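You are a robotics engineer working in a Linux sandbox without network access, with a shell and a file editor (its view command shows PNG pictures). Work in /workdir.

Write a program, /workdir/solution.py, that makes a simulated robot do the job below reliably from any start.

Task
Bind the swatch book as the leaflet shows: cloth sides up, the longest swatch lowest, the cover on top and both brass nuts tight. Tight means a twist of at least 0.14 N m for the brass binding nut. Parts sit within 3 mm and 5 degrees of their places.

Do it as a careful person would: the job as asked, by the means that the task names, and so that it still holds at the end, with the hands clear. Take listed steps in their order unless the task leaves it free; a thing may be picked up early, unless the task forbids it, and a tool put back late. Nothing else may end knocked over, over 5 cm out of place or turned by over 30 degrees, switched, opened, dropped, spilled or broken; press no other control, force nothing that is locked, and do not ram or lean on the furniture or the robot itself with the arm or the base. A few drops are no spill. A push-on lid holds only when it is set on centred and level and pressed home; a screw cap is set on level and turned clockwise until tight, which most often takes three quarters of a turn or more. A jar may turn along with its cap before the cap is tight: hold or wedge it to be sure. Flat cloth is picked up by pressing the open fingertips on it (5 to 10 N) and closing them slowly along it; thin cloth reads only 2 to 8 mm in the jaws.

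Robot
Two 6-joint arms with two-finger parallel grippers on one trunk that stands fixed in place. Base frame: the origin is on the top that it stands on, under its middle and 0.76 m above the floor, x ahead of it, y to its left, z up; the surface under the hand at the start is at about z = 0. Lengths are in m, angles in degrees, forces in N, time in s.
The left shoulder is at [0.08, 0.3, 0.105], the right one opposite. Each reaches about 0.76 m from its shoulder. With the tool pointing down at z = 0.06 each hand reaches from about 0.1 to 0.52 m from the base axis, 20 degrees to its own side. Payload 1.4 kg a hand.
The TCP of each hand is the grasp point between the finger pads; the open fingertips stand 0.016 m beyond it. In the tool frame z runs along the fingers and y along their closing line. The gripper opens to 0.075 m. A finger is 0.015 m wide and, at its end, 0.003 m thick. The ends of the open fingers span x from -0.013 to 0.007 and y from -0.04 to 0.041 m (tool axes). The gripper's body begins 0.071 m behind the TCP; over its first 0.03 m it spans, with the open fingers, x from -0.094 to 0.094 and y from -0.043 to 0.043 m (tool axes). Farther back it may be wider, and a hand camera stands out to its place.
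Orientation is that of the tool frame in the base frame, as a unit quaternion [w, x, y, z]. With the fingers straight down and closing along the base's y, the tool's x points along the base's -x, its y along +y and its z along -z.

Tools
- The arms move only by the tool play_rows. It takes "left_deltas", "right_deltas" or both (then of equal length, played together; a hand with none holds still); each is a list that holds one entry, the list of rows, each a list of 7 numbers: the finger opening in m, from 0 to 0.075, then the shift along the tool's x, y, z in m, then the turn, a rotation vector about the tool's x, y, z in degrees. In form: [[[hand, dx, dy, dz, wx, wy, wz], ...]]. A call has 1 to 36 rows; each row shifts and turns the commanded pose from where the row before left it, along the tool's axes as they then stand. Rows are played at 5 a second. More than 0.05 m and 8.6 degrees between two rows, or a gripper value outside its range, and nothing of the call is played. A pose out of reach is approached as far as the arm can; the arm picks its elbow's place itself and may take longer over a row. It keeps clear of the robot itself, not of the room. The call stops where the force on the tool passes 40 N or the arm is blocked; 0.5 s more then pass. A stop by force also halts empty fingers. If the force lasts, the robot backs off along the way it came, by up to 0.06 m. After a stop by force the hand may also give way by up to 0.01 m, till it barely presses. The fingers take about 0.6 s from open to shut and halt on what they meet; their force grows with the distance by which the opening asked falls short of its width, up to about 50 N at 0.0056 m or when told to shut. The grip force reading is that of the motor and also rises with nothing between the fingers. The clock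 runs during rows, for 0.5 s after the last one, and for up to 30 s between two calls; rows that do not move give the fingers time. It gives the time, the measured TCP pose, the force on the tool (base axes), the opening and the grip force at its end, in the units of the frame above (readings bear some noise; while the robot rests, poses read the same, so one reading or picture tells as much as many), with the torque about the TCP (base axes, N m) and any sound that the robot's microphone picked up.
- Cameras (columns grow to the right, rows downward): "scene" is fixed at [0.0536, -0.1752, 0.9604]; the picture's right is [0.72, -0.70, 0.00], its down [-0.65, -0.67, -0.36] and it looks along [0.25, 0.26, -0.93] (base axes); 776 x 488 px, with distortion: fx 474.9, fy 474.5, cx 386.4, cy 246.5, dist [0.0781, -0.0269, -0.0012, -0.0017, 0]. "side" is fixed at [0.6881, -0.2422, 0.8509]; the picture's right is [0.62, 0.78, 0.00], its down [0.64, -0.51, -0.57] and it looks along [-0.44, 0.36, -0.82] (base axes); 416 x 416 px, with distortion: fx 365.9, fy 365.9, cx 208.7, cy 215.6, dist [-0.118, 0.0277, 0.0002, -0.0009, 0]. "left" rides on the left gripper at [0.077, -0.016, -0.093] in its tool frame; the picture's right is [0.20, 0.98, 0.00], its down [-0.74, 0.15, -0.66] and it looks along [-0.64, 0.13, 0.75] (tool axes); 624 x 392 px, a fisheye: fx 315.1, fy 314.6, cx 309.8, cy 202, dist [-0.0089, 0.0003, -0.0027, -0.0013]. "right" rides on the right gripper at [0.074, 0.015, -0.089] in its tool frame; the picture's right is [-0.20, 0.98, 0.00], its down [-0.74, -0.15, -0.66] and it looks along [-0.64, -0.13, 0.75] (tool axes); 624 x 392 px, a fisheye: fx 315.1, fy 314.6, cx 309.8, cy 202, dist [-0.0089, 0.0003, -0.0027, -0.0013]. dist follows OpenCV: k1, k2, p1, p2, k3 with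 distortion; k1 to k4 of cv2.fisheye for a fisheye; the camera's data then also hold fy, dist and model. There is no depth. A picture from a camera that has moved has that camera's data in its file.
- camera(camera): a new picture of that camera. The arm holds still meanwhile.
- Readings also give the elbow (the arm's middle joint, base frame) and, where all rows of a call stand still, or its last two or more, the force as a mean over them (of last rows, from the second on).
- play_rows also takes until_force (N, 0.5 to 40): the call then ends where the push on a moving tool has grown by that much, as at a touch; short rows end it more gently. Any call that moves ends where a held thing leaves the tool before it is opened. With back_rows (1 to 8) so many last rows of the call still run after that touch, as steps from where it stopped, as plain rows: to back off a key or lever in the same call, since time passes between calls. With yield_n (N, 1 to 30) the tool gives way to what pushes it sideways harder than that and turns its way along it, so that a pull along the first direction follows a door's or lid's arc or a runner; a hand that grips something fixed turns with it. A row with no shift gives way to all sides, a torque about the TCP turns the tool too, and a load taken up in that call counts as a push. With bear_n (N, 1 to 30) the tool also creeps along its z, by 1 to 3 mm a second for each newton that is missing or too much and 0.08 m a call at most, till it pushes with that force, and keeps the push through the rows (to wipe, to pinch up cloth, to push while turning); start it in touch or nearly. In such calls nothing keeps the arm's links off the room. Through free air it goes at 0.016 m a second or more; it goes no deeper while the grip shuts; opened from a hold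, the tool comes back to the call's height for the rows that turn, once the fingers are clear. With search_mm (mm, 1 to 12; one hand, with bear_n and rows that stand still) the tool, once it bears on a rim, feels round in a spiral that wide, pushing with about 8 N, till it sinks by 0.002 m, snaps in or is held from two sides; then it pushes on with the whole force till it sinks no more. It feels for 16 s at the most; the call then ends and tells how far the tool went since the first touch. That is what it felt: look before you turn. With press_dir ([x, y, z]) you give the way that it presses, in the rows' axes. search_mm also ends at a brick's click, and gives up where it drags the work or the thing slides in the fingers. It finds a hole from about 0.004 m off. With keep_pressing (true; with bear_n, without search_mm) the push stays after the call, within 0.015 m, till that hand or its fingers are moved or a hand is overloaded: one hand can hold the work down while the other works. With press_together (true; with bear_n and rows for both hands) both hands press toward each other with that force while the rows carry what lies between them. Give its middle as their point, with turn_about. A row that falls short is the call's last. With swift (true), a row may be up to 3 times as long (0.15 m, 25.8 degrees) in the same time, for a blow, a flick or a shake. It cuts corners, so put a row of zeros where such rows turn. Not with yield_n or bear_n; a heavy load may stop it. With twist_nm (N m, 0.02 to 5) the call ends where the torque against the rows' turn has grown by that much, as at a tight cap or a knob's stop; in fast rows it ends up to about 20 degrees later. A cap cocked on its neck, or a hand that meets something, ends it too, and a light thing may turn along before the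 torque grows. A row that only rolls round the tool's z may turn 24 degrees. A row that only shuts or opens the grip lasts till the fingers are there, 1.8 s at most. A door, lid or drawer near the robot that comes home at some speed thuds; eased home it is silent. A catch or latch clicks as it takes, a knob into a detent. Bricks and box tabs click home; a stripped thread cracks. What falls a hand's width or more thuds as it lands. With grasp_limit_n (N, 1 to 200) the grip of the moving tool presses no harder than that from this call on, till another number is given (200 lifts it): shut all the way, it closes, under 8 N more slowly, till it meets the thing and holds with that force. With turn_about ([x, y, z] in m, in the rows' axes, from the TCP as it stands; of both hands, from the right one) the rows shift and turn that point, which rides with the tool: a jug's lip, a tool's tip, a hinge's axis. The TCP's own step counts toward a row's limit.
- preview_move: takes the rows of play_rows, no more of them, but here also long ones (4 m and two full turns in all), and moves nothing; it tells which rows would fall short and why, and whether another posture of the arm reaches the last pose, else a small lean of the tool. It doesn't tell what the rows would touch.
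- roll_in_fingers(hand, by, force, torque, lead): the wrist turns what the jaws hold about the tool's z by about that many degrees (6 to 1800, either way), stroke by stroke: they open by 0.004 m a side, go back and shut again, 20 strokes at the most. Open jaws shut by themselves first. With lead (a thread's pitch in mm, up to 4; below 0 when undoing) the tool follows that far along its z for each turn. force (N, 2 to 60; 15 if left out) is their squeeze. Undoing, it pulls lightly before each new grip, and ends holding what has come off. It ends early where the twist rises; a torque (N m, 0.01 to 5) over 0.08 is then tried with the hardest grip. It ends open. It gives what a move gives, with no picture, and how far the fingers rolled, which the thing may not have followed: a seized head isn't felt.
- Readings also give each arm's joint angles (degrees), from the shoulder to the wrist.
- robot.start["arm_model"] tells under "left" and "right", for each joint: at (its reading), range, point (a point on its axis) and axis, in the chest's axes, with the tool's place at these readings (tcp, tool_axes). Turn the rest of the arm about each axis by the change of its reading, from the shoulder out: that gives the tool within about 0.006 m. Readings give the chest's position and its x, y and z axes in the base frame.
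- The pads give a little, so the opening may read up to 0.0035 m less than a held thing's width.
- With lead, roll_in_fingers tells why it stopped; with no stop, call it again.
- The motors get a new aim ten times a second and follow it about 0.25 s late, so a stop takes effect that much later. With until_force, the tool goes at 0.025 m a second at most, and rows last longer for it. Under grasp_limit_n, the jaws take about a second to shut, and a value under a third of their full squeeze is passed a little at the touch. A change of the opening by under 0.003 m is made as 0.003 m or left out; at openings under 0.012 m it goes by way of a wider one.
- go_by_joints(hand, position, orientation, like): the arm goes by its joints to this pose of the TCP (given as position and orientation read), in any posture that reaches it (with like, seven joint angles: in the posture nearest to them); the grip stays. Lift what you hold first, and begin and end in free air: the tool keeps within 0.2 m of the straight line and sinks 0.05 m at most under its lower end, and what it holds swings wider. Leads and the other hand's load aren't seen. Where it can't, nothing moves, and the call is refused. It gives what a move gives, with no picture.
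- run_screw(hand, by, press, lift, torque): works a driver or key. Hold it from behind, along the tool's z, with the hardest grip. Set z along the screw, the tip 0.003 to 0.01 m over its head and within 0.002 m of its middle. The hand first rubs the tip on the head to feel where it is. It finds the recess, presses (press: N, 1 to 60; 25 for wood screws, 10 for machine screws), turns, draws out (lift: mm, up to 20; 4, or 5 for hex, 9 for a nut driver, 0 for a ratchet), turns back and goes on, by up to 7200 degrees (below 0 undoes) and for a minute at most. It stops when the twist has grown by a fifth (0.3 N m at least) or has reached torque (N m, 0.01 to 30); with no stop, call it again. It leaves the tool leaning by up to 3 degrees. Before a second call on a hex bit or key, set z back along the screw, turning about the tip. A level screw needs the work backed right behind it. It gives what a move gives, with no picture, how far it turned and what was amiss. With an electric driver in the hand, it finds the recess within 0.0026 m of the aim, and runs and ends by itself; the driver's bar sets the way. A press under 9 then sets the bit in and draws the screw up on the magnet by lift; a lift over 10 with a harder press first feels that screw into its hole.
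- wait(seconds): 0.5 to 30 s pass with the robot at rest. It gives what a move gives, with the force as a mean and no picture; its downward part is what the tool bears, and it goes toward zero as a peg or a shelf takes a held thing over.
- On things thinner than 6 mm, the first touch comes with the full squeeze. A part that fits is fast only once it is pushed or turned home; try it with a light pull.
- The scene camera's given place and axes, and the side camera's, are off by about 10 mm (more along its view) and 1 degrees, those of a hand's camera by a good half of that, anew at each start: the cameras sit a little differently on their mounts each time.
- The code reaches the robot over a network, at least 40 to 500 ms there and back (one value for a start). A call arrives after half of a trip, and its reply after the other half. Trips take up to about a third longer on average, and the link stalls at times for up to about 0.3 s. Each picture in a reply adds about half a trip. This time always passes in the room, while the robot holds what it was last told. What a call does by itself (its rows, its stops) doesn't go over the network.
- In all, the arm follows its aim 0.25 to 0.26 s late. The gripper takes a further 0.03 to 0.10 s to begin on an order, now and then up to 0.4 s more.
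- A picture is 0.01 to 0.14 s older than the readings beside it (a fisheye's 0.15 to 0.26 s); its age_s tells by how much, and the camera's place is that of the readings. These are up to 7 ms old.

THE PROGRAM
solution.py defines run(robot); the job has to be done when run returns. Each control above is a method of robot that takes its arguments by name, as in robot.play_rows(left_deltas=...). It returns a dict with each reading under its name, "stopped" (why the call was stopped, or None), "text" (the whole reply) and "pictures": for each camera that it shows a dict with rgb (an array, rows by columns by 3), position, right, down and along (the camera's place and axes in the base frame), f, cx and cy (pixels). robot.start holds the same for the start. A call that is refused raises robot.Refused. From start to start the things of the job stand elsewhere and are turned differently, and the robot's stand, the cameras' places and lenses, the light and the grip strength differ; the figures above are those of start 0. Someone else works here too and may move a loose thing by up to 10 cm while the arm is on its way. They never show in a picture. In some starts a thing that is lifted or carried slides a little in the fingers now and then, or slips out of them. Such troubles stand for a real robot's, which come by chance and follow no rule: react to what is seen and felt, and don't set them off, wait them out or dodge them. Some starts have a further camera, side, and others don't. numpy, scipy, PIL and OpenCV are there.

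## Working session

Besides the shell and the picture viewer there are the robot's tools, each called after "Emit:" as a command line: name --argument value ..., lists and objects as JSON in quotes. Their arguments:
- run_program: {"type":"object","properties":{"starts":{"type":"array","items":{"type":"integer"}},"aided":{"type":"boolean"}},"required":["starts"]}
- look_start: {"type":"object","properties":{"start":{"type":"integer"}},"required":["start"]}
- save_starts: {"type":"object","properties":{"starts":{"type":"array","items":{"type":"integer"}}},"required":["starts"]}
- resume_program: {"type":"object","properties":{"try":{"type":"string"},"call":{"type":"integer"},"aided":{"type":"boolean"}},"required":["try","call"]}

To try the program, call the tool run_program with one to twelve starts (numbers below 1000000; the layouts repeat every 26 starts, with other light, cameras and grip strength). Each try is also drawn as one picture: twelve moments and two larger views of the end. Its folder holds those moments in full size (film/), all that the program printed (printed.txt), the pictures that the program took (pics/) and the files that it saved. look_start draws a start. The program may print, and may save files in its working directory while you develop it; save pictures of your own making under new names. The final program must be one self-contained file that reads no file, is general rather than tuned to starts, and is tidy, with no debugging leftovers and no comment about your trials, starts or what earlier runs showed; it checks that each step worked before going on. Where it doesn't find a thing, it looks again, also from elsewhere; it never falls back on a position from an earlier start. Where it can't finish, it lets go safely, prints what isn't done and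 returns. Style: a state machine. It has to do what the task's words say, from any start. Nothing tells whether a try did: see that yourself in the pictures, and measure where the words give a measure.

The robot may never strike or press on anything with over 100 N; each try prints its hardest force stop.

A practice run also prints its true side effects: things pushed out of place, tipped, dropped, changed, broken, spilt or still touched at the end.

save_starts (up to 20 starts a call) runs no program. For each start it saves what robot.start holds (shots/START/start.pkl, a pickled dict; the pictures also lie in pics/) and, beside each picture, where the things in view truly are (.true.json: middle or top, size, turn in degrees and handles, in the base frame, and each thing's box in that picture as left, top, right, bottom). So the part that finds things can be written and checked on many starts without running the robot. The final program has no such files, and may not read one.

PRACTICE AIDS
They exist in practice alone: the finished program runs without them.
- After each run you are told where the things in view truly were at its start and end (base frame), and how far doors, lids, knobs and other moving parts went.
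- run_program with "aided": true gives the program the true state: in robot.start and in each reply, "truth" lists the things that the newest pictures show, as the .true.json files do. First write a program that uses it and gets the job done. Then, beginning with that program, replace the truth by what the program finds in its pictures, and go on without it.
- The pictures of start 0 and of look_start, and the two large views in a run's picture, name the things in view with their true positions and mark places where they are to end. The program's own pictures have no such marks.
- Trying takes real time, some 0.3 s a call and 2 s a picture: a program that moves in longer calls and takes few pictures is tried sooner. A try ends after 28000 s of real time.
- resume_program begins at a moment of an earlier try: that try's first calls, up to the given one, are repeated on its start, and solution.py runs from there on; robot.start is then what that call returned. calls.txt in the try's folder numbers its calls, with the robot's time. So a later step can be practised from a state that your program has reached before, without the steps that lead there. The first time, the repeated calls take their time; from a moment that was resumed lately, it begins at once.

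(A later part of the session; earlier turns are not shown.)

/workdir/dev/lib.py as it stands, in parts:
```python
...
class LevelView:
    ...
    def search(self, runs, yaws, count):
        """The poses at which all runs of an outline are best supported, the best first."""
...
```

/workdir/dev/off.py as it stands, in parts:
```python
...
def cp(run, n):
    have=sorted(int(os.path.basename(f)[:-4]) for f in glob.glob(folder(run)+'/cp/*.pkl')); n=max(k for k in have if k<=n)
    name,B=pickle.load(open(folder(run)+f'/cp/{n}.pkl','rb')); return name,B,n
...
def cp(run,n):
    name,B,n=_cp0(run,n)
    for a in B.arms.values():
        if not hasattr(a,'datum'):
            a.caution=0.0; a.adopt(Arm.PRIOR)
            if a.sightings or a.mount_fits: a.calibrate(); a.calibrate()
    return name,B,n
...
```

Emit:
run_program --starts '[32,41,42,57,80,82,161,167,174,178,191,193]' --aided true

```text
start 32: the program ran to its end; ended at 861 s after 342 calls; force stops 0; side effects: none; picture: runs/036_start32/film.png
truly, at the start (base frame, m): blue canvas swatch middle [0.37, -0.21, 0.015], turned -109.0 degrees; beige canvas swatch middle [0.193, 0.281, 0.015], turned -68.0 degrees; green canvas swatch middle [0.429, 0.377, 0.015], turned -68.0 degrees; yellow canvas swatch middle [0.209, -0.155, 0.015], turned -109.0 degrees; red canvas swatch middle [0.272, 0.313, 0.015], turned -68.0 degrees; grey canvas swatch middle [0.451, -0.237, 0.015], turned -109.0 degrees; teal canvas swatch middle [0.29, -0.182, 0.015], turned -109.0 degrees; orange canvas swatch middle [0.35, 0.345, 0.015], turned -68.0 degrees; swatch book cover middle [0.415, 0.027, 0.015], turned -84.0 degrees; brass binding nut middle [0.132, 0.077, 0.007], turned 136.0 degrees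; brass binding nut middle [0.378, 0.181, 0.007], turned -71.0 degrees; swatch rest middle [0.311, 0.329, 0.007], turned -68.0 degrees; rain hood middle [0.36, -0.4, 0.016], turned 0.0 degrees; swatch rest middle [0.33, -0.196, 0.007], turned -109.0 degrees; cracked louver middle [0.23, -0.41, 0.017], turned 0.0 degrees; knurled hood nut middle [0.5, -0.49, 0.012], turned 0.0 degrees
truly, at the end (base frame, m): blue canvas swatch middle [0.281, 0.063, 0.013], turned -90.0 degrees; beige canvas swatch middle [0.28, 0.069, 0.017], turned -90.0 degrees; green canvas swatch middle [0.28, 0.074, 0.021], turned -90.0 degrees; yellow canvas swatch middle [0.28, 0.08, 0.025], turned -90.0 degrees; red canvas swatch middle [0.33, 0.084, 0.016], turned -90.0 degrees; grey canvas swatch middle [0.451, -0.238, 0.015], turned -109.0 degrees; teal canvas swatch middle [0.29, -0.183, 0.015], turned -109.0 degrees; orange canvas swatch middle [0.35, 0.345, 0.015], turned -68.0 degrees; swatch book cover middle [0.415, 0.027, 0.015], turned -84.0 degrees; brass binding nut middle [0.132, 0.077, 0.007], turned 136.0 degrees; brass binding nut middle [0.378, 0.181, 0.007], turned -71.0 degrees; cracked louver middle [0.23, -0.41, 0.017], turned 0.0 degrees; scrap tray middle [0.215, -0.56, 0.014], turned 0.0 degrees; rain hood middle [0.36, -0.4, 0.016], turned 0.0 degrees; cover pole middle [0.38, -0.55, 0.099], turned 0.0 degrees; swatch rest middle [0.311, 0.329, 0.007], turned -68.0 degrees
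Setback with the swatch of 175 mm: the right arm was stopped: it fell short
Setback with the swatch of 131 mm: the left arm was stopped: stopped in row 4 (left hand): the held thing left the tool; the commanded pose is now the measured one
Setback with the swatch of 131 mm: it is not in its place
Setback with the swatch of 131 mm: it is not where it was seen
Setback with the swatch of 131 mm: it is not where it was seen
Setback with the swatch of 131 mm: it is not where it was seen
Setback with the swatch of 131 mm: it is not to be seen
Setback with the swatch of 131 mm: it is not to be seen
Setback with the swatch of 131 mm: it is not to be seen
Setback with the swatch of 131 mm: it is not to be seen
Not done: the swatch of 131 mm, the swatch of 120 mm, the swatch of 109 mm, the swatch of 98 mm, the cover, the first nut, the second nut

start 41: the program ran to its end; ended at 822 s after 412 calls; force stops 0; side effects: none; picture: runs/036_start41/film.png
truly, at the start (base frame, m): blue canvas swatch middle [0.382, -0.133, 0.015], turned -93.0 degrees; beige canvas swatch middle [0.242, 0.407, 0.015], turned -106.0 degrees; green canvas swatch middle [0.488, 0.339, 0.015], turned -106.0 degrees; yellow canvas swatch middle [0.212, -0.123, 0.015], turned -93.0 degrees; red canvas swatch middle [0.324, 0.385, 0.015], turned -106.0 degrees; grey canvas swatch middle [0.467, -0.137, 0.015], turned -93.0 degrees; teal canvas swatch middle [0.297, -0.128, 0.015], turned -93.0 degrees; orange canvas swatch middle [0.406, 0.362, 0.015], turned -106.0 degrees; swatch book cover middle [0.396, 0.154, 0.015], turned -61.0 degrees; brass binding nut middle [0.204, 0.025, 0.007], turned 32.0 degrees; brass binding nut middle [0.386, 0.252, 0.007], turned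 -92.0 degrees; rain hood middle [0.36, -0.35, 0.016], turned 0.0 degrees; swatch rest middle [0.364, 0.373, 0.007], turned -106.0 degrees; swatch rest middle [0.396, 0.154, 0.007], turned -61.0 degrees; cracked louver middle [0.23, -0.36, 0.017], turned 0.0 degrees; swatch rest middle [0.339, -0.13, 0.007], turned -93.0 degrees
truly, at the end (base frame, m): blue canvas swatch middle [0.281, 0.112, 0.013], turned -89.0 degrees; beige canvas swatch middle [0.279, 0.118, 0.017], turned -89.0 degrees; green canvas swatch middle [0.28, 0.123, 0.021], turned -89.0 degrees; yellow canvas swatch middle [0.279, 0.128, 0.025], turned -90.0 degrees; red canvas swatch middle [0.28, 0.134, 0.029], turned -90.0 degrees; grey canvas swatch middle [0.279, 0.14, 0.033], turned -90.0 degrees; teal canvas swatch middle [0.28, 0.145, 0.037], turned -89.0 degrees; orange canvas swatch middle [0.279, 0.151, 0.041], turned -89.0 degrees; swatch book cover middle [0.279, 0.156, 0.045], turned -89.0 degrees; brass binding nut middle [0.279, 0.187, 0.054], turned -116.0 degrees; brass binding nut middle [0.28, 0.139, 0.054], turned -132.0 degrees; scrap tray middle [0.215, -0.51, 0.014], turned 0.0 degrees; cracked louver middle [0.23, -0.36, 0.017], turned 0.0 degrees; cover pole middle [0.38, -0.5, 0.099], turned 0.0 degrees; rain hood middle [0.36, -0.35, 0.016], turned 0.0 degrees; swatch rest middle [0.364, 0.373, 0.007], turned -106.0 degrees
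The book is bound.

start 42: the program ran to its end; ended at 828 s after 397 calls; force stops 0; side effects: none; picture: runs/036_start42/film.png
truly, at the start (base frame, m): blue canvas swatch middle [0.31, -0.121, 0.015], turned -96.0 degrees; beige canvas swatch middle [0.194, 0.419, 0.015], turned -88.0 degrees; green canvas swatch middle [0.448, 0.43, 0.015], turned -88.0 degrees; yellow canvas swatch middle [0.142, -0.102, 0.015], turned -96.0 degrees; red canvas swatch middle [0.278, 0.423, 0.015], turned -88.0 degrees; grey canvas swatch middle [0.395, -0.13, 0.015], turned -96.0 degrees; teal canvas swatch middle [0.226, -0.111, 0.015], turned -96.0 degrees; orange canvas swatch middle [0.363, 0.426, 0.015], turned -88.0 degrees; swatch book cover middle [0.416, 0.153, 0.015], turned -98.0 degrees; brass binding nut middle [0.481, 0.295, 0.007], turned -115.0 degrees; brass binding nut middle [0.346, 0.328, 0.007], turned -157.0 degrees; rain hood middle [0.36, -0.3, 0.016], turned 0.0 degrees; cover pole middle [0.38, -0.45, 0.099], turned 0.0 degrees; knurled hood nut middle [0.5, -0.39, 0.012], turned 0.0 degrees; cracked louver middle [0.23, -0.31, 0.017], turned 0.0 degrees; swatch rest middle [0.268, -0.116, 0.007], turned -96.0 degrees
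truly, at the end (base frame, m): blue canvas swatch middle [0.28, 0.162, 0.013], turned -89.0 degrees; beige canvas swatch middle [0.279, 0.167, 0.017], turned -90.0 degrees; green canvas swatch middle [0.279, 0.172, 0.021], turned -89.0 degrees; yellow canvas swatch middle [0.279, 0.179, 0.025], turned -89.0 degrees; red canvas swatch middle [0.28, 0.184, 0.029], turned -88.0 degrees; grey canvas swatch middle [0.279, 0.189, 0.033], turned -89.0 degrees; teal canvas swatch middle [0.279, 0.195, 0.037], turned -89.0 degrees; orange canvas swatch middle [0.279, 0.2, 0.041], turned -90.0 degrees; swatch book cover middle [0.279, 0.205, 0.045], turned -89.0 degrees; brass binding nut middle [0.28, 0.188, 0.054], turned -143.0 degrees; brass binding nut middle [0.279, 0.236, 0.054], turned -170.0 degrees; scrap tray middle [0.215, -0.46, 0.014], turned 0.0 degrees; swatch rest middle [0.32, 0.424, 0.007], turned -88.0 degrees; cracked louver middle [0.23, -0.31, 0.017], turned 0.0 degrees; cover pole middle [0.38, -0.45, 0.099], turned 0.0 degrees; rain hood middle [0.36, -0.3, 0.016], turned 0.0 degrees
The book is bound.

start 57: the program ran to its end; ended at 1115 s after 474 calls; force stops 0; side effects: none; picture: runs/036_start57/film.png
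truly, at the start (base frame, m): blue canvas swatch middle [0.355, -0.158, 0.015], turned -77.0 degrees; beige canvas swatch middle [0.19, 0.303, 0.015], turned -96.0 degrees; green canvas swatch middle [0.444, 0.275, 0.015], turned -96.0 degrees; yellow canvas swatch middle [0.189, -0.197, 0.015], turned -77.0 degrees; red canvas swatch middle [0.275, 0.293, 0.015], turned -96.0 degrees; grey canvas swatch middle [0.437, -0.138, 0.015], turned -77.0 degrees; teal canvas swatch middle [0.272, -0.178, 0.015], turned -77.0 degrees; orange canvas swatch middle [0.359, 0.284, 0.015], turned -96.0 degrees; swatch book cover middle [0.412, 0.073, 0.015], turned -90.0 degrees; brass binding nut middle [0.198, 0.132, 0.007], turned 95.0 degrees; brass binding nut middle [0.395, 0.151, 0.007], turned -84.0 degrees; swatch rest middle [0.316, 0.289, 0.007], turned -96.0 degrees; rain hood middle [0.36, -0.4, 0.016], turned 0.0 degrees; swatch rest middle [0.313, -0.168, 0.007], turned -77.0 degrees; cracked louver middle [0.23, -0.41, 0.017], turned 0.0 degrees; knurled hood nut middle [0.5, -0.49, 0.012], turned 0.0 degrees
truly, at the end (base frame, m): blue canvas swatch middle [0.28, 0.062, 0.013], turned -89.0 degrees; beige canvas swatch middle [0.279, 0.067, 0.017], turned -90.0 degrees; green canvas swatch middle [0.28, 0.072, 0.021], turned -90.0 degrees; yellow canvas swatch middle [0.28, 0.078, 0.025], turned -89.0 degrees; red canvas swatch middle [0.28, 0.083, 0.029], turned -89.0 degrees; grey canvas swatch middle [0.28, 0.089, 0.033], turned -88.0 degrees; teal canvas swatch middle [0.28, 0.094, 0.037], turned -89.0 degrees; orange canvas swatch middle [0.279, 0.1, 0.041], turned -89.0 degrees; swatch book cover middle [0.28, 0.106, 0.045], turned -89.0 degrees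; brass binding nut middle [0.279, 0.136, 0.054], turned -105.0 degrees; brass binding nut middle [0.28, 0.088, 0.054], turned -131.0 degrees; cracked louver middle [0.23, -0.41, 0.017], turned 0.0 degrees; scrap tray middle [0.215, -0.56, 0.014], turned 0.0 degrees; cover pole middle [0.38, -0.55, 0.099], turned 0.0 degrees; rain hood middle [0.36, -0.4, 0.016], turned 0.0 degrees; swatch rest middle [0.316, 0.289, 0.007], turned -96.0 degrees
Setback with the swatch of 120 mm: the right arm was stopped: stopped in row 6 (right hand): the held thing left the tool; the commanded pose is now the measured one
The book is bound.

start 80: the program ran to its end; ended at 754 s after 383 calls; force stops 0; side effects: none; picture: runs/036_start80/film.png
truly, at the start (base frame, m): blue canvas swatch middle [0.314, -0.108, 0.015], turned -87.0 degrees; beige canvas swatch middle [0.172, 0.369, 0.015], turned -89.0 degrees; green canvas swatch middle [0.427, 0.373, 0.015], turned -89.0 degrees; yellow canvas swatch middle [0.144, -0.115, 0.015], turned -87.0 degrees; red canvas swatch middle [0.257, 0.37, 0.015], turned -89.0 degrees; grey canvas swatch middle [0.399, -0.104, 0.015], turned -87.0 degrees; teal canvas swatch middle [0.229, -0.112, 0.015], turned -87.0 degrees; orange canvas swatch middle [0.342, 0.371, 0.015], turned -89.0 degrees; swatch book cover middle [0.436, 0.123, 0.015], turned -106.0 degrees; brass binding nut middle [0.441, -0.012, 0.007], turned 2.0 degrees; brass binding nut middle [0.415, 0.205, 0.007], turned -3.0 degrees; rain hood middle [0.36, -0.3, 0.016], turned 0.0 degrees; swatch rest middle [0.299, 0.371, 0.007], turned -89.0 degrees; cover pole middle [0.38, -0.45, 0.099], turned 0.0 degrees; knurled hood nut middle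 [0.5, -0.39, 0.012], turned 0.0 degrees; cracked louver middle [0.23, -0.31, 0.017], turned 0.0 degrees
truly, at the end (base frame, m): blue canvas swatch middle [0.281, 0.162, 0.013], turned -89.0 degrees; beige canvas swatch middle [0.281, 0.168, 0.017], turned -89.0 degrees; green canvas swatch middle [0.281, 0.173, 0.021], turned -90.0 degrees; yellow canvas swatch middle [0.281, 0.179, 0.025], turned -89.0 degrees; red canvas swatch middle [0.281, 0.184, 0.029], turned -90.0 degrees; grey canvas swatch middle [0.281, 0.19, 0.033], turned -90.0 degrees; teal canvas swatch middle [0.28, 0.195, 0.037], turned -90.0 degrees; orange canvas swatch middle [0.28, 0.2, 0.041], turned -90.0 degrees; swatch book cover middle [0.28, 0.206, 0.045], turned -90.0 degrees; brass binding nut middle [0.28, 0.188, 0.054], turned -9.0 degrees; brass binding nut middle [0.28, 0.236, 0.054], turned -19.0 degrees; scrap tray middle [0.215, -0.46, 0.014], turned 0.0 degrees; cracked louver middle [0.23, -0.31, 0.017], turned 0.0 degrees; swatch rest middle [0.299, 0.371, 0.007], turned -89.0 degrees; cover pole middle [0.38, -0.45, 0.099], turned 0.0 degrees; rain hood middle [0.36, -0.3, 0.016], turned 0.0 degrees
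The book is bound.

start 82: the program ran to its end; ended at 796 s after 438 calls; force stops 0; side effects: none; picture: runs/036_start82/film.png
truly, at the start (base frame, m): blue canvas swatch middle [0.317, -0.173, 0.015], turned -112.0 degrees; beige canvas swatch middle [0.167, 0.321, 0.015], turned -84.0 degrees; green canvas swatch middle [0.42, 0.348, 0.015], turned -84.0 degrees; yellow canvas swatch middle [0.159, -0.109, 0.015], turned -112.0 degrees; red canvas swatch middle [0.251, 0.33, 0.015], turned -84.0 degrees; grey canvas swatch middle [0.396, -0.204, 0.015], turned -112.0 degrees; teal canvas swatch middle [0.238, -0.141, 0.015], turned -112.0 degrees; orange canvas swatch middle [0.336, 0.339, 0.015], turned -84.0 degrees; swatch book cover middle [0.439, 0.074, 0.015], turned -115.0 degrees; brass binding nut middle [0.379, 0.185, 0.007], turned -84.0 degrees; brass binding nut middle [0.473, -0.015, 0.007], turned -36.0 degrees; rain hood middle [0.36, -0.4, 0.016], turned 0.0 degrees; swatch rest middle [0.293, 0.335, 0.007], turned -84.0 degrees; swatch rest middle [0.277, -0.157, 0.007], turned -112.0 degrees; cracked louver middle [0.23, -0.41, 0.017], turned 0.0 degrees; knurled hood nut middle [0.5, -0.49, 0.012], turned 0.0 degrees
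truly, at the end (base frame, m): blue canvas swatch middle [0.281, 0.062, 0.013], turned -89.0 degrees; beige canvas swatch middle [0.281, 0.068, 0.017], turned -88.0 degrees; green canvas swatch middle [0.279, 0.073, 0.021], turned -90.0 degrees; yellow canvas swatch middle [0.279, 0.078, 0.025], turned -90.0 degrees; red canvas swatch middle [0.28, 0.084, 0.029], turned -89.0 degrees; grey canvas swatch middle [0.279, 0.09, 0.033], turned -90.0 degrees; teal canvas swatch middle [0.28, 0.096, 0.037], turned -90.0 degrees; orange canvas swatch middle [0.28, 0.1, 0.041], turned -89.0 degrees; swatch book cover middle [0.28, 0.106, 0.045], turned -89.0 degrees; brass binding nut middle [0.279, 0.136, 0.054], turned -109.0 degrees; brass binding nut middle [0.28, 0.088, 0.054], turned -81.0 degrees; cracked louver middle [0.23, -0.41, 0.017], turned 0.0 degrees; scrap tray middle [0.215, -0.56, 0.014], turned 0.0 degrees; swatch rest middle [0.293, 0.335, 0.007], turned -84.0 degrees; cover pole middle [0.38, -0.55, 0.099], turned 0.0 degrees; rain hood middle [0.36, -0.4, 0.016], turned 0.0 degrees
Setback with the second nut: it has slid too far in the fingers
The book is bound.

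start 161: the program ran to its end; ended at 879 s after 430 calls; force stops 0; side effects: none; picture: runs/036_start161/film.png
truly, at the start (base frame, m): blue canvas swatch middle [0.355, -0.158, 0.015], turned -77.0 degrees; beige canvas swatch middle [0.19, 0.303, 0.015], turned -96.0 degrees; green canvas swatch middle [0.444, 0.275, 0.015], turned -96.0 degrees; yellow canvas swatch middle [0.189, -0.197, 0.015], turned -77.0 degrees; red canvas swatch middle [0.275, 0.293, 0.015], turned -96.0 degrees; grey canvas swatch middle [0.437, -0.138, 0.015], turned -77.0 degrees; teal canvas swatch middle [0.272, -0.178, 0.015], turned -77.0 degrees; orange canvas swatch middle [0.359, 0.284, 0.015], turned -96.0 degrees; swatch book cover middle [0.412, 0.073, 0.015], turned -90.0 degrees; brass binding nut middle [0.198, 0.132, 0.007], turned 95.0 degrees; brass binding nut middle [0.395, 0.151, 0.007], turned -84.0 degrees; swatch rest middle [0.316, 0.289, 0.007], turned -96.0 degrees; rain hood middle [0.36, -0.4, 0.016], turned 0.0 degrees; swatch rest middle [0.313, -0.168, 0.007], turned -77.0 degrees; cracked louver middle [0.23, -0.41, 0.017], turned 0.0 degrees; knurled hood nut middle [0.5, -0.49, 0.012], turned 0.0 degrees
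truly, at the end (base frame, m): blue canvas swatch middle [0.28, 0.063, 0.013], turned -89.0 degrees; beige canvas swatch middle [0.279, 0.068, 0.017], turned -90.0 degrees; green canvas swatch middle [0.279, 0.073, 0.021], turned -90.0 degrees; yellow canvas swatch middle [0.279, 0.079, 0.025], turned -89.0 degrees; red canvas swatch middle [0.28, 0.084, 0.029], turned -89.0 degrees; grey canvas swatch middle [0.28, 0.089, 0.033], turned -89.0 degrees; teal canvas swatch middle [0.28, 0.094, 0.037], turned -90.0 degrees; orange canvas swatch middle [0.28, 0.101, 0.041], turned -89.0 degrees; swatch book cover middle [0.279, 0.106, 0.045], turned -89.0 degrees; brass binding nut middle [0.28, 0.089, 0.054], turned -99.0 degrees; brass binding nut middle [0.279, 0.137, 0.054], turned -113.0 degrees; cracked louver middle [0.23, -0.41, 0.017], turned 0.0 degrees; scrap tray middle [0.215, -0.56, 0.014], turned 0.0 degrees; cover pole middle [0.38, -0.55, 0.099], turned 0.0 degrees; rain hood middle [0.36, -0.4, 0.016], turned 0.0 degrees; swatch rest middle [0.316, 0.289, 0.007], turned -96.0 degrees
The book is bound.

start 167: the program ran to its end; ended at 1213 s after 495 calls; force stops 0; side effects: none; picture: runs/036_start167/film.png
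truly, at the start (base frame, m): blue canvas swatch middle [0.388, -0.115, 0.015], turned -87.0 degrees; beige canvas swatch middle [0.201, 0.34, 0.015], turned -86.0 degrees; green canvas swatch middle [0.455, 0.359, 0.015], turned -86.0 degrees; yellow canvas swatch middle [0.218, -0.124, 0.015], turned -87.0 degrees; red canvas swatch middle [0.286, 0.346, 0.015], turned -86.0 degrees; grey canvas swatch middle [0.473, -0.11, 0.015], turned -87.0 degrees; teal canvas swatch middle [0.303, -0.119, 0.015], turned -87.0 degrees; orange canvas swatch middle [0.37, 0.353, 0.015], turned -86.0 degrees; swatch book cover middle [0.385, 0.109, 0.015], turned -102.0 degrees; brass binding nut middle [0.325, -0.014, 0.007], turned 49.0 degrees; brass binding nut middle [0.37, 0.196, 0.007], turned 87.0 degrees; rain hood middle [0.36, -0.35, 0.016], turned 0.0 degrees; swatch rest middle [0.327, 0.35, 0.007], turned -86.0 degrees; knurled hood nut middle [0.5, -0.44, 0.012], turned 0.0 degrees; cracked louver middle [0.23, -0.36, 0.017], turned 0.0 degrees; cover pole middle [0.38, -0.5, 0.099], turned 0.0 degrees
truly, at the end (base frame, m): blue canvas swatch middle [0.281, 0.111, 0.013], turned -90.0 degrees; beige canvas swatch middle [0.28, 0.116, 0.017], turned -90.0 degrees; green canvas swatch middle [0.28, 0.122, 0.021], turned -90.0 degrees; yellow canvas swatch middle [0.28, 0.129, 0.025], turned -90.0 degrees; red canvas swatch middle [0.281, 0.134, 0.029], turned -90.0 degrees; grey canvas swatch middle [0.33, 0.141, 0.023], turned -95.0 degrees; teal canvas swatch middle [0.303, -0.119, 0.015], turned -87.0 degrees; orange canvas swatch middle [0.37, 0.353, 0.015], turned -86.0 degrees; swatch book cover middle [0.385, 0.109, 0.015], turned -102.0 degrees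; brass binding nut middle [0.325, -0.014, 0.007], turned 49.0 degrees; brass binding nut middle [0.371, 0.196, 0.007], turned 86.0 degrees; scrap tray middle [0.215, -0.51, 0.014], turned 0.0 degrees; cracked louver middle [0.23, -0.36, 0.017], turned 0.0 degrees; cover pole middle [0.38, -0.5, 0.099], turned 0.0 degrees; swatch rest middle [0.327, 0.35, 0.007], turned -86.0 degrees; rain hood middle [0.36, -0.35, 0.016], turned 0.0 degrees
Setback with the swatch of 120 mm: the left arm was stopped: stopped in row 16 (left hand): the held thing left the tool; the commanded pose is now the measured one
Setback with the swatch of 120 mm: it is not where it was seen
Setback with the swatch of 120 mm: it is not where it was seen
Setback with the swatch of 120 mm: it is not where it was seen
Setback with the swatch of 120 mm: it is not where it was seen
Setback with the swatch of 120 mm: it is not where it was seen
Setback with the swatch of 120 mm: it is not where it was seen
Setback with the swatch of 120 mm: it is not where it was seen
Setback with the swatch of 120 mm: it is not where it was seen
Not done: the swatch of 120 mm, the swatch of 109 mm, the swatch of 98 mm, the cover, the first nut, the second nut

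start 174: the program ran to its end; ended at 1008 s after 492 calls; force stops 0; side effects: none; picture: runs/036_start174/film.png
truly, at the start (base frame, m): blue canvas swatch middle [0.301, -0.103, 0.015], turned -105.0 degrees; beige canvas swatch middle [0.166, 0.386, 0.015], turned -91.0 degrees; green canvas swatch middle [0.421, 0.383, 0.015], turned -91.0 degrees; yellow canvas swatch middle [0.137, -0.06, 0.015], turned -105.0 degrees; red canvas swatch middle [0.251, 0.385, 0.015], turned -91.0 degrees; grey canvas swatch middle [0.383, -0.124, 0.015], turned -105.0 degrees; teal canvas swatch middle [0.219, -0.082, 0.015], turned -105.0 degrees; orange canvas swatch middle [0.336, 0.384, 0.015], turned -91.0 degrees; swatch book cover middle [0.427, 0.204, 0.015], turned -89.0 degrees; brass binding nut middle [0.184, 0.208, 0.007], turned 9.0 degrees; brass binding nut middle [0.483, -0.15, 0.007], turned 104.0 degrees; rain hood middle [0.36, -0.3, 0.016], turned 0.0 degrees; swatch rest middle [0.427, 0.204, 0.007], turned -89.0 degrees; swatch rest middle [0.293, 0.385, 0.007], turned -91.0 degrees; cover pole middle [0.38, -0.45, 0.099], turned 0.0 degrees; knurled hood nut middle [0.5, -0.39, 0.012], turned 0.0 degrees
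truly, at the end (base frame, m): blue canvas swatch middle [0.28, 0.161, 0.013], turned -90.0 degrees; beige canvas swatch middle [0.279, 0.167, 0.017], turned -90.0 degrees; green canvas swatch middle [0.279, 0.172, 0.021], turned -90.0 degrees; yellow canvas swatch middle [0.28, 0.178, 0.025], turned -89.0 degrees; red canvas swatch middle [0.279, 0.183, 0.029], turned -90.0 degrees; grey canvas swatch middle [0.279, 0.189, 0.033], turned -90.0 degrees; teal canvas swatch middle [0.28, 0.194, 0.037], turned -89.0 degrees; orange canvas swatch middle [0.28, 0.2, 0.041], turned -89.0 degrees; swatch book cover middle [0.279, 0.205, 0.045], turned -89.0 degrees; brass binding nut middle [0.279, 0.236, 0.054], turned 90.0 degrees; brass binding nut middle [0.28, 0.188, 0.054], turned -61.0 degrees; scrap tray middle [0.215, -0.46, 0.014], turned 0.0 degrees; cracked louver middle [0.23, -0.31, 0.017], turned 0.0 degrees; swatch rest middle [0.293, 0.385, 0.007], turned -91.0 degrees; cover pole middle [0.38, -0.45, 0.099], turned 0.0 degrees; rain hood middle [0.36, -0.3, 0.016], turned 0.0 degrees
Setback with the swatch of 164 mm: the left arm was stopped: stopped in row 6 (left hand): the held thing left the tool; the commanded pose is now the measured one
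Setback with the swatch of 164 mm: it is not in its place
Setback with the swatch of 131 mm: the left arm was stopped: stopped in row 7 (left hand): the held thing left the tool; the commanded pose is now the measured one
The book is bound.

start 178: the program ran to its end; ended at 991 s after 415 calls; force stops 0; side effects: none; picture: runs/036_start178/film.png
truly, at the start (base frame, m): blue canvas swatch middle [0.371, -0.209, 0.015], turned -83.0 degrees; beige canvas swatch middle [0.237, 0.333, 0.015], turned -98.0 degrees; green canvas swatch middle [0.49, 0.299, 0.015], turned -98.0 degrees; yellow canvas swatch middle [0.202, -0.23, 0.015], turned -83.0 degrees; red canvas swatch middle [0.322, 0.322, 0.015], turned -98.0 degrees; grey canvas swatch middle [0.455, -0.199, 0.015], turned -83.0 degrees; teal canvas swatch middle [0.287, -0.22, 0.015], turned -83.0 degrees; orange canvas swatch middle [0.406, 0.311, 0.015], turned -98.0 degrees; swatch book cover middle [0.433, 0.012, 0.015], turned -109.0 degrees; brass binding nut middle [0.131, -0.037, 0.007], turned -41.0 degrees; brass binding nut middle [0.401, 0.142, 0.007], turned 25.0 degrees; swatch rest middle [0.363, 0.316, 0.007], turned -98.0 degrees; rain hood middle [0.36, -0.4, 0.016], turned 0.0 degrees; swatch rest middle [0.328, -0.215, 0.007], turned -83.0 degrees; cracked louver middle [0.23, -0.41, 0.017], turned 0.0 degrees; knurled hood nut middle [0.5, -0.49, 0.012], turned 0.0 degrees
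truly, at the end (base frame, m): blue canvas swatch middle [0.28, 0.063, 0.013], turned -90.0 degrees; beige canvas swatch middle [0.28, 0.069, 0.017], turned -90.0 degrees; green canvas swatch middle [0.281, 0.073, 0.021], turned -90.0 degrees; yellow canvas swatch middle [0.279, 0.079, 0.025], turned -91.0 degrees; red canvas swatch middle [0.281, 0.085, 0.029], turned -89.0 degrees; grey canvas swatch middle [0.281, 0.089, 0.033], turned -90.0 degrees; teal canvas swatch middle [0.281, 0.096, 0.037], turned -90.0 degrees; orange canvas swatch middle [0.281, 0.101, 0.041], turned -90.0 degrees; swatch book cover middle [0.28, 0.107, 0.045], turned -89.0 degrees; brass binding nut middle [0.28, 0.137, 0.054], turned -121.0 degrees; brass binding nut middle [0.28, 0.089, 0.054], turned -21.0 degrees; cracked louver middle [0.23, -0.41, 0.017], turned 0.0 degrees; scrap tray middle [0.215, -0.56, 0.014], turned 0.0 degrees; rain hood middle [0.36, -0.4, 0.016], turned 0.0 degrees; cover pole middle [0.38, -0.55, 0.099], turned 0.0 degrees; swatch rest middle [0.363, 0.316, 0.007], turned -98.0 degrees
The book is bound.

start 191: the program ran to its end; ended at 929 s after 485 calls; force stops 0; side effects: none; picture: runs/036_start191/film.png
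truly, at the start (base frame, m): blue canvas swatch middle [0.351, -0.155, 0.015], turned -67.0 degrees; beige canvas swatch middle [0.184, 0.321, 0.015], turned -100.0 degrees; green canvas swatch middle [0.436, 0.278, 0.015], turned -100.0 degrees; yellow canvas swatch middle [0.195, -0.222, 0.015], turned -67.0 degrees; red canvas swatch middle [0.268, 0.307, 0.015], turned -100.0 degrees; grey canvas swatch middle [0.429, -0.121, 0.015], turned -67.0 degrees; teal canvas swatch middle [0.273, -0.189, 0.015], turned -67.0 degrees; orange canvas swatch middle [0.352, 0.292, 0.015], turned -100.0 degrees; swatch book cover middle [0.416, 0.088, 0.015], turned -80.0 degrees; brass binding nut middle [0.538, 0.357, 0.007], turned -94.0 degrees; brass binding nut middle [0.382, 0.165, 0.007], turned 130.0 degrees; swatch rest middle [0.309, 0.3, 0.007], turned -100.0 degrees; rain hood middle [0.36, -0.4, 0.016], turned 0.0 degrees; swatch rest middle [0.311, -0.172, 0.007], turned -67.0 degrees; cracked louver middle [0.23, -0.41, 0.017], turned 0.0 degrees; swatch rest middle [0.416, 0.088, 0.007], turned -80.0 degrees
truly, at the end (base frame, m): blue canvas swatch middle [0.28, 0.062, 0.013], turned -90.0 degrees; beige canvas swatch middle [0.28, 0.068, 0.017], turned -90.0 degrees; green canvas swatch middle [0.28, 0.074, 0.021], turned -90.0 degrees; yellow canvas swatch middle [0.28, 0.078, 0.025], turned -90.0 degrees; red canvas swatch middle [0.28, 0.085, 0.029], turned -89.0 degrees; grey canvas swatch middle [0.279, 0.09, 0.033], turned -90.0 degrees; teal canvas swatch middle [0.28, 0.096, 0.037], turned -89.0 degrees; orange canvas swatch middle [0.279, 0.101, 0.041], turned -90.0 degrees; swatch book cover middle [0.279, 0.106, 0.045], turned -89.0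 degrees; brass binding nut middle [0.28, 0.088, 0.054], turned -53.0 degrees; brass binding nut middle [0.279, 0.136, 0.054], turned 103.0 degrees; cracked louver middle [0.23, -0.41, 0.017], turned 0.0 degrees; scrap tray middle [0.215, -0.56, 0.014], turned 0.0 degrees; cover pole middle [0.38, -0.55, 0.099], turned 0.0 degrees; rain hood middle [0.36, -0.4, 0.016], turned 0.0 degrees; swatch rest middle [0.309, 0.3, 0.007], turned -100.0 degrees
Setback with the swatch of 142 mm: it has slid too far in the fingers
The book is bound.

start 193: the program ran to its end; ended at 803 s after 422 calls; force stops 0; side effects: none; picture: runs/036_start193/film.png
truly, at the start (base frame, m): blue canvas swatch middle [0.388, -0.115, 0.015], turned -87.0 degrees; beige canvas swatch middle [0.201, 0.34, 0.015], turned -86.0 degrees; green canvas swatch middle [0.455, 0.359, 0.015], turned -86.0 degrees; yellow canvas swatch middle [0.218, -0.124, 0.015], turned -87.0 degrees; red canvas swatch middle [0.286, 0.346, 0.015], turned -86.0 degrees; grey canvas swatch middle [0.473, -0.11, 0.015], turned -87.0 degrees; teal canvas swatch middle [0.303, -0.119, 0.015], turned -87.0 degrees; orange canvas swatch middle [0.37, 0.353, 0.015], turned -86.0 degrees; swatch book cover middle [0.385, 0.109, 0.015], turned -102.0 degrees; brass binding nut middle [0.325, -0.014, 0.007], turned 49.0 degrees; brass binding nut middle [0.37, 0.196, 0.007], turned 87.0 degrees; rain hood middle [0.36, -0.35, 0.016], turned 0.0 degrees; swatch rest middle [0.327, 0.35, 0.007], turned -86.0 degrees; knurled hood nut middle [0.5, -0.44, 0.012], turned 0.0 degrees; cracked louver middle [0.23, -0.36, 0.017], turned 0.0 degrees; cover pole middle [0.38, -0.5, 0.099], turned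 0.0 degrees
truly, at the end (base frame, m): blue canvas swatch middle [0.281, 0.112, 0.013], turned -88.0 degrees; beige canvas swatch middle [0.281, 0.117, 0.017], turned -88.0 degrees; green canvas swatch middle [0.28, 0.122, 0.021], turned -90.0 degrees; yellow canvas swatch middle [0.28, 0.128, 0.025], turned -90.0 degrees; red canvas swatch middle [0.28, 0.134, 0.029], turned -89.0 degrees; grey canvas swatch middle [0.279, 0.139, 0.033], turned -90.0 degrees; teal canvas swatch middle [0.28, 0.144, 0.037], turned -90.0 degrees; orange canvas swatch middle [0.28, 0.15, 0.041], turned -89.0 degrees; swatch book cover middle [0.28, 0.155, 0.045], turned -90.0 degrees; brass binding nut middle [0.279, 0.186, 0.054], turned 157.0 degrees; brass binding nut middle [0.28, 0.138, 0.054], turned 48.0 degrees; scrap tray middle [0.215, -0.51, 0.014], turned 0.0 degrees; cracked louver middle [0.23, -0.36, 0.017], turned 0.0 degrees; cover pole middle [0.38, -0.5, 0.099], turned 0.0 degrees; swatch rest middle [0.327, 0.35, 0.007], turned -86.0 degrees; rain hood middle [0.36, -0.35, 0.016], turned 0.0 degrees
The book is bound.
```

```bash
cd /workdir; for s in 32 167; do grep -n "left the tool" runs/036_start$s/log.txt | head -1; n=$(grep -n "left the tool" runs/036_start$s/log.txt | head -1 | cut -d: -f1); sed -n "$((n-5)),$((n+34))p" runs/036_start$s/log.txt | grep -v "^    book" | cut -c1-200; echo ======; done; cat /tmp/sh.py
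```

```text
124:    ! 161 play_rows {} stopped in row 4 (left hand): the held thing left the tool; the commanded pose is now the measured one
 313.9 #153 grasp [4] left
    measure (272.0 314.5 14.7 yaw -68.9 tilt 0.0 0.0) spine:7/18 near:37/37 far:37/37 hole 0:16/20 hole 1:13/20 end:13/14 TRUE(272 313 15 yaw -68 tilt 0)
    settled [0.4 0.9 -0.8 | -0.2 -0.1 -0.2] trim [-0.05 -0.25  0.16 -0.05 -0.06 -0.04]
 322.8 #158 line_up [4] left
    held  [0.5 0.1 1.0 | -0.3 0.2 -0.1] at [-226.9 -22.8 60.4 | -0.5 0.2 22.4] spine:18/18 near:23/23 far:27/27 hole 0:10/20 hole 1:14/20 end:13/14 op 54.3 TRUE(272 313 90 yaw -68 tilt 0)
    ! 161 play_rows {} stopped in row 4 (left hand): the held thing left the tool; the commanded pose is now the measured one
  SETBACK the left arm was stopped: stopped in row 4 (left hand): the held thing left the tool; the commanded pose is now the measured one
 328.3 #161 recover [4] left
 330.6 #163 inspect [4] left
    flat False spine:18/18 near:37/37 far:37/37 hole 0:11/20 hole 1:10/20 end:10/14 [-0.3 0.3 -0.3 | 0.0 0.2 -0.4] TRUE(330 84 16 yaw -90 tilt 31)
    flat False spine:2/18 near:37/37 far:7/37 hole 0:11/20 hole 1:8/20 end:9/14 [0.6 -1.3 0.0 | 0.4 -0.2 -0.6] TRUE(330 84 16 yaw -90 tilt 31)
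    seen 
    seen 
 336.3 #167 press [4] left
 349.1 #170 inspect [4] left
    flat False spine:18/18 near:37/37 far:37/37 hole 0:12/20 hole 1:6/20 end:10/14 [-0.4 0.4 -0.2 | 0.0 0.2 -0.0] TRUE(330 84 16 yaw -90 tilt 31)
    flat False spine:1/18 near:37/37 far:6/37 hole 0:11/20 hole 1:10/20 end:10/14 [0.6 -1.4 0.1 | 0.3 -0.1 -0.5] TRUE(330 84 16 yaw -90 tilt 31)
    seen 
    seen 
 355.3 #174 press [4] left
 367.7 #177 inspect [4] left
    flat False spine:18/18 near:37/37 far:37/37 hole 0:12/20 hole 1:9/20 end:9/14 [-0.5 0.3 -0.2 | 0.0 0.2 -0.3] TRUE(330 84 16 yaw -90 tilt 31)
    flat False spine:1/18 near:37/37 far:9/37 hole 0:8/20 hole 1:9/20 end:9/14 [0.7 -1.5 0.1 | 0.4 -0.2 -0.7] TRUE(330 84 16 yaw -90 tilt 31)
    seen 
    seen 
  SETBACK it is not in its place
 373.8 #181 recover [4] left
    seen 
 379.0 #184 choose [4] left
    plan right (447.5 -208.0 17.0 yaw -109.0 tilt 0.0 0.0) R 21  over 11
 379.0 #185 approach [4] left
    seen 108@(295,-167,15,-109) 119@(457,-216,15,-109)
    seen 117@(456,-220,18,-109) 99@(297,-184,24,-110)
  SETBACK it is not where it was seen
======
160:    ! 219 play_rows {} stopped in row 16 (left hand): the held thing left the tool; the commanded pose is now the measured one
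 390.1 #210 grasp [5] left
    measure (136.8 98.2 2.5 yaw -30.0 tilt 0.0 0.0) spine:18/18 near:34/34 far:34/34 hole 0:14/20 hole 1:13/20 end:12/14 TRUE(137 98 2 yaw -30 tilt 0)
    settled [-0.0 0.2 -2.8 | 0.2 -0.1 0.2] trim [-0.2   0.4   0.43 -0.57 -0.03 -0.14]
 400.9 #217 line_up [5] left
    held  [-1.0 0.0 -2.0 | 0.1 -0.1 0.0] at [55.2 -164.2 47.7 | -0.4 0.2 60.4] spine:17/18 near:16/16 far:22/25 hole 0:12/20 hole 1:14/20 end:14/14 op 54.4 TRUE(137 95 79 yaw -30 tilt 0)
    ! 219 play_rows {} stopped in row 16 (left hand): the held thing left the tool; the commanded pose is now the measured one
  SETBACK the left arm was stopped: stopped in row 16 (left hand): the held thing left the tool; the commanded pose is now the measured one
 405.2 #219 recover [5] left
    seen 86@(384,117,18,-102)
 407.4 #222 choose [5] left
 407.4 #222 survey [5] left
    seen 109@(298,-99,18,-87) 0@(324,-15,10,0)
    seen 86@(384,119,17,-101)
    seen 0@(371,196,8,0)
    seen 98@(369,365,14,-86)
    seen 
    seen 98@(370,365,14,-86) 0@(369,196,11,-0)
    seen 0@(370,196,7,-0)
    seen 
    seen 
    seen 
    seen 
    seen 
 483.9 #246 choose [5] right
    plan right (298.1 -98.6 17.0 yaw -87.5 tilt 0.0 0.0) R 15  over 0
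 483.9 #247 approach [5] right
    seen 109@(300,-102,17,-87)
    seen 109@(302,-103,17,-87) 84@(294,21,16,90)
  SETBACK it is not where it was seen
 500.9 #251 recover [5] right
    seen 109@(302,-103,17,-87)
 504.6 #254 choose [5] right
 504.6 #254 survey [5] right
    seen 108@(298,-97,23,-87) 0@(326,-16,10,-0)
    seen 
    seen 87@(383,121,20,-100) 0@(373,196,8,0)
    seen 99@(370,366,13,-86)
    seen 
    seen 
    seen 84@(378,115,22,-103)
======
import cv2, numpy as np, glob, sys, os
run=sys.argv[1]; want=[int(x) for x in sys.argv[2:]]
cams=[int(l.split()[0]) for l in open(f'runs/{run}/calls.txt') if l.split()[-1]=='camera']
files=[f for f in sorted(glob.glob(f'runs/{run}/pics/*.png')) if not os.path.basename(f).startswith('000')]
m=dict(zip(cams,files)); print(len(cams),len(files))
ims=[]
for n in want:
    im=cv2.resize(cv2.imread(m[n]),(624,392)); cv2.putText(im,f"{n} {m[n].split('/')[-1]}",(10,30),0,0.8,(0,255,255),2); ims.append(im)
while len(ims)%3: ims.append(ims[0]*0)
cv2.imwrite('v/a.png',np.vstack([np.hstack(ims[i:i+3]) for i in range(0,len(ims),3)]))
```

```bash
cd /workdir && grep camera runs/036_start32/calls.txt | awk '$1>161{printf "%s ",$1}'; echo; grep camera runs/036_start167/calls.txt | awk '$1>219{printf "%s ",$1}' | cut -c1-200; echo; python3 /tmp/sh.py 036_start32 165 167 184 && cp v/a.png v/b.png; python3 /tmp/sh.py 036_start167 222 $(grep camera runs/036_start167/calls.txt | awk '$1>222{printf "%s ",$1}' | cut -d' ' -f2,3,6,7,11); python3 -c "
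import cv2,numpy as np
cv2.imwrite('v/a.png',np.vstack([cv2.imread('v/b.png'),cv2.imread('v/a.png')]))"
```

```text
165 167 172 174 179 181 184 188 190 193 196 198 200 202 204 206 208 211 213 215 217 218 221 223 226 229 231 234 237 239 241 243 245 247 249 252 254 256 258 259 262 264 266 268 270 272 274 276 279 281 283 285 286 289 291 293 295 297 299 301 303 306 308 310 312 313 316 318 320 322 324 326 328 330 333 335 337 339 340 
222 224 226 228 230 232 234 236 239 241 243 245 246 249 251 254 257 259 261 263 265 267 269 272 274 276 278 279 282 284 287 289 291 293 295 297 299 301 304 306 308 310 311 314 316 319 322 324 326 328 

124 124
176 176
```

View /workdir/v/a.png

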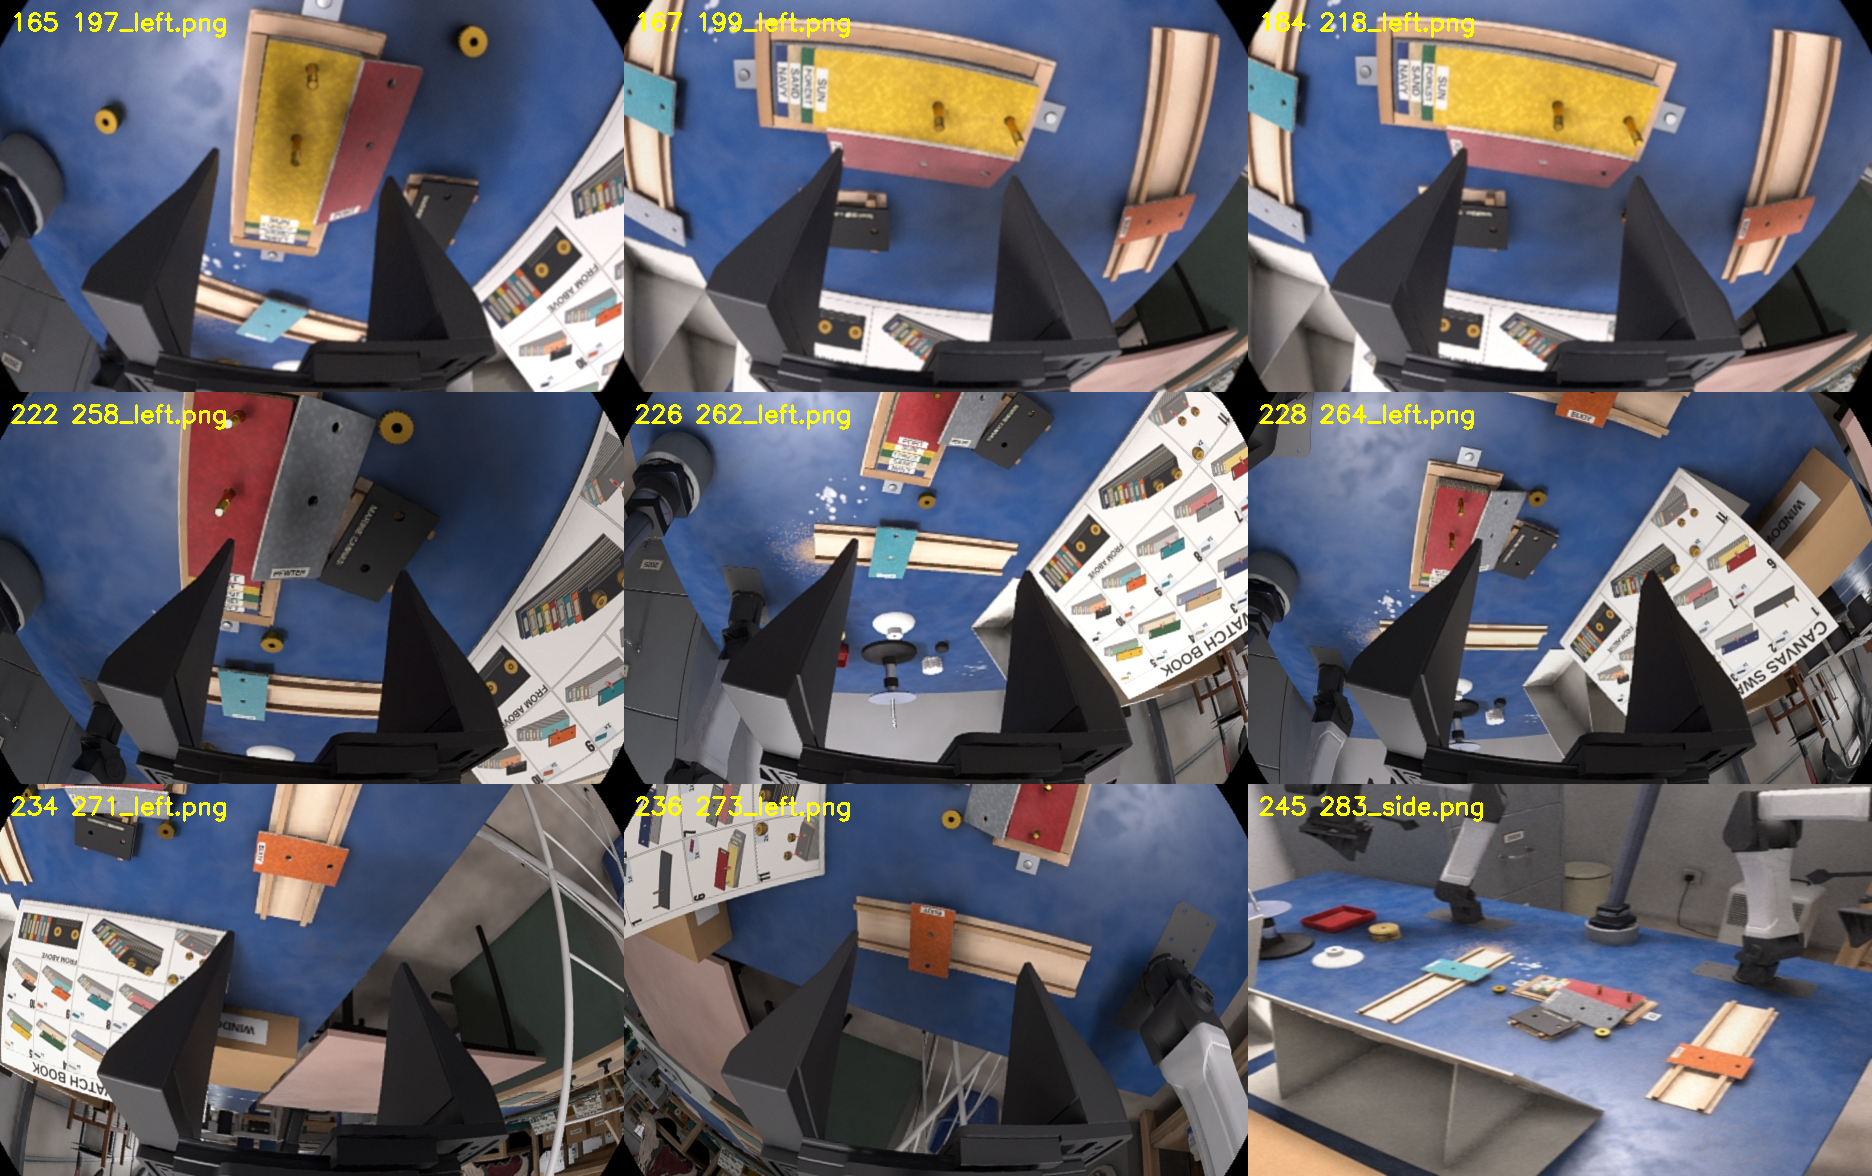

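```bash
cd /workdir && cat > /tmp/t7.py <<'EOF'
import re,glob
for f in sorted(glob.glob('runs/0[123]*/log.txt')):
    L=open(f).read().split('\n')
    for i,l in enumerate(L):
        if 'SETBACK' in l and ('left the tool' in l or 'not in the fingers' in l):
            st=[x for x in L[:i] if re.match(r' *[\d.]+ #\d+ \w+ \[',x)][-1].split()
            tr=[re.search(r'TRUE\(.*?\)',x) for x in L[i:i+60]]; tr=[t[0] for t in tr if t]
            nxt=[x for x in L[i:] if 'DONE' in x or 'finish' in x]
            print(f[5:17],' '.join(st[1:5]),tr[0] if tr else '', 'ok' if nxt and 'DONE' in nxt[0] else 'FAIL')
EOF
python3 /tmp/t7.py | tail -45; python3 - <<'EOF'
exec(open('/workdir/dev/off.py').read())
name,B,n=cp('036_start32',161); a=B.arms['left']; print(np.degrees(a.limits).round())
EOF
```

```text
012_start0/l #33 thread [0] right TRUE(281 59 84 yaw -90 tilt 4) ok
012_start2/l #211 thread [8] left TRUE(280 208 90 yaw -91 tilt 1) ok
012_start2/l #257 thread [9] left TRUE(441 -12 7 yaw 2 tilt 0) FAIL
012_start2/l #303 set_down [9] left TRUE(441 -12 7 yaw 2 tilt 0) FAIL
012_start2/l #311 set_down [9] left  FAIL
012_start25/ #424 line_up [9] left TRUE(279 86 54 yaw 91 tilt 0) FAIL
015_start1/l #222 line_up [8] left TRUE(439 178 93 yaw -91 tilt 0) ok
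016_start32/ #228 line_up [5] left TRUE(290 44 33 yaw -121 tilt 0) ok
016_start39/ #330 line_up [10] left TRUE(279 -105 86 yaw -131 tilt 1) ok
016_start41/ #78 line_up [0] left TRUE(140 131 85 yaw 0 tilt 0) ok
016_start42/ #151 grasp [5] right TRUE(395 -131 15 yaw -96 tilt 0) ok
016_start42/ #192 line_up [5] left TRUE(425 17 84 yaw -75 tilt 0) ok
019_start57/ #102 grasp [1] left TRUE(188 302 15 yaw -94 tilt 0) ok
019_start57/ #160 grasp [1] left TRUE(134 -80 2 yaw -135 tilt 0) ok
019_start72/ #91 grasp [2] left TRUE(461 307 15 yaw -96 tilt 0) ok
020_start80/ #174 line_up [5] left TRUE(329 192 92 yaw -90 tilt 1) ok
020_start82/ #141 grasp [1] left TRUE(167 97 2 yaw -91 tilt 0) ok
023_start129 #353 grasp [10] left TRUE(280 87 54 yaw 81 tilt 0) ok
028_start167 #77 line_up [0] left  ok
028_start167 #449 thread [8] left  ok
028_start173 #257 line_up [8] left  ok
028_start177 #312 thread [8] left  ok
029_start161 #67 set_down [1] left  ok
029_start161 #225 grasp [5] right  ok
029_start161 #237 grasp [5] right  ok
029_start174 #160 grasp [5] right  ok
029_start178 #229 line_up [6] right  FAIL
029_start178 #246 line_up [6] left  FAIL
032_start193 #79 thread [0] left TRUE(281 112 78 yaw -90 tilt 1) ok
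032_start193 #261 grasp [5] right TRUE(472 -111 15 yaw -87 tilt 0) ok
032_start193 #308 line_up [5] left TRUE(214 107 20 yaw -59 tilt 19) ok
033_start178 #204 thread [5] left TRUE(279 91 33 yaw -89 tilt 0) ok
033_start191 #309 line_up [4] left TRUE(221 102 8 yaw -90 tilt 13) ok
033_start193 #110 thread [1] left TRUE(322 129 16 yaw -94 tilt 3) FAIL
036_start167 #217 line_up [5] left  FAIL
036_start174 #66 line_up [1] left TRUE(236 231 12 yaw -93 tilt 20) ok
036_start174 #180 grasp [4] left TRUE(257 386 15 yaw -91 tilt 0) ok
036_start32/ #158 line_up [4] left TRUE(330 84 16 yaw -90 tilt 31) FAIL
036_start57/ #227 thread [5] right TRUE(282 90 33 yaw -89 tilt 0) ok
[[-148.  173.]
 [ -88.  118.]
 [   2.  175.]
 [ -88.   88.]
 [   2.  178.]
 [-118.  118.]]
```

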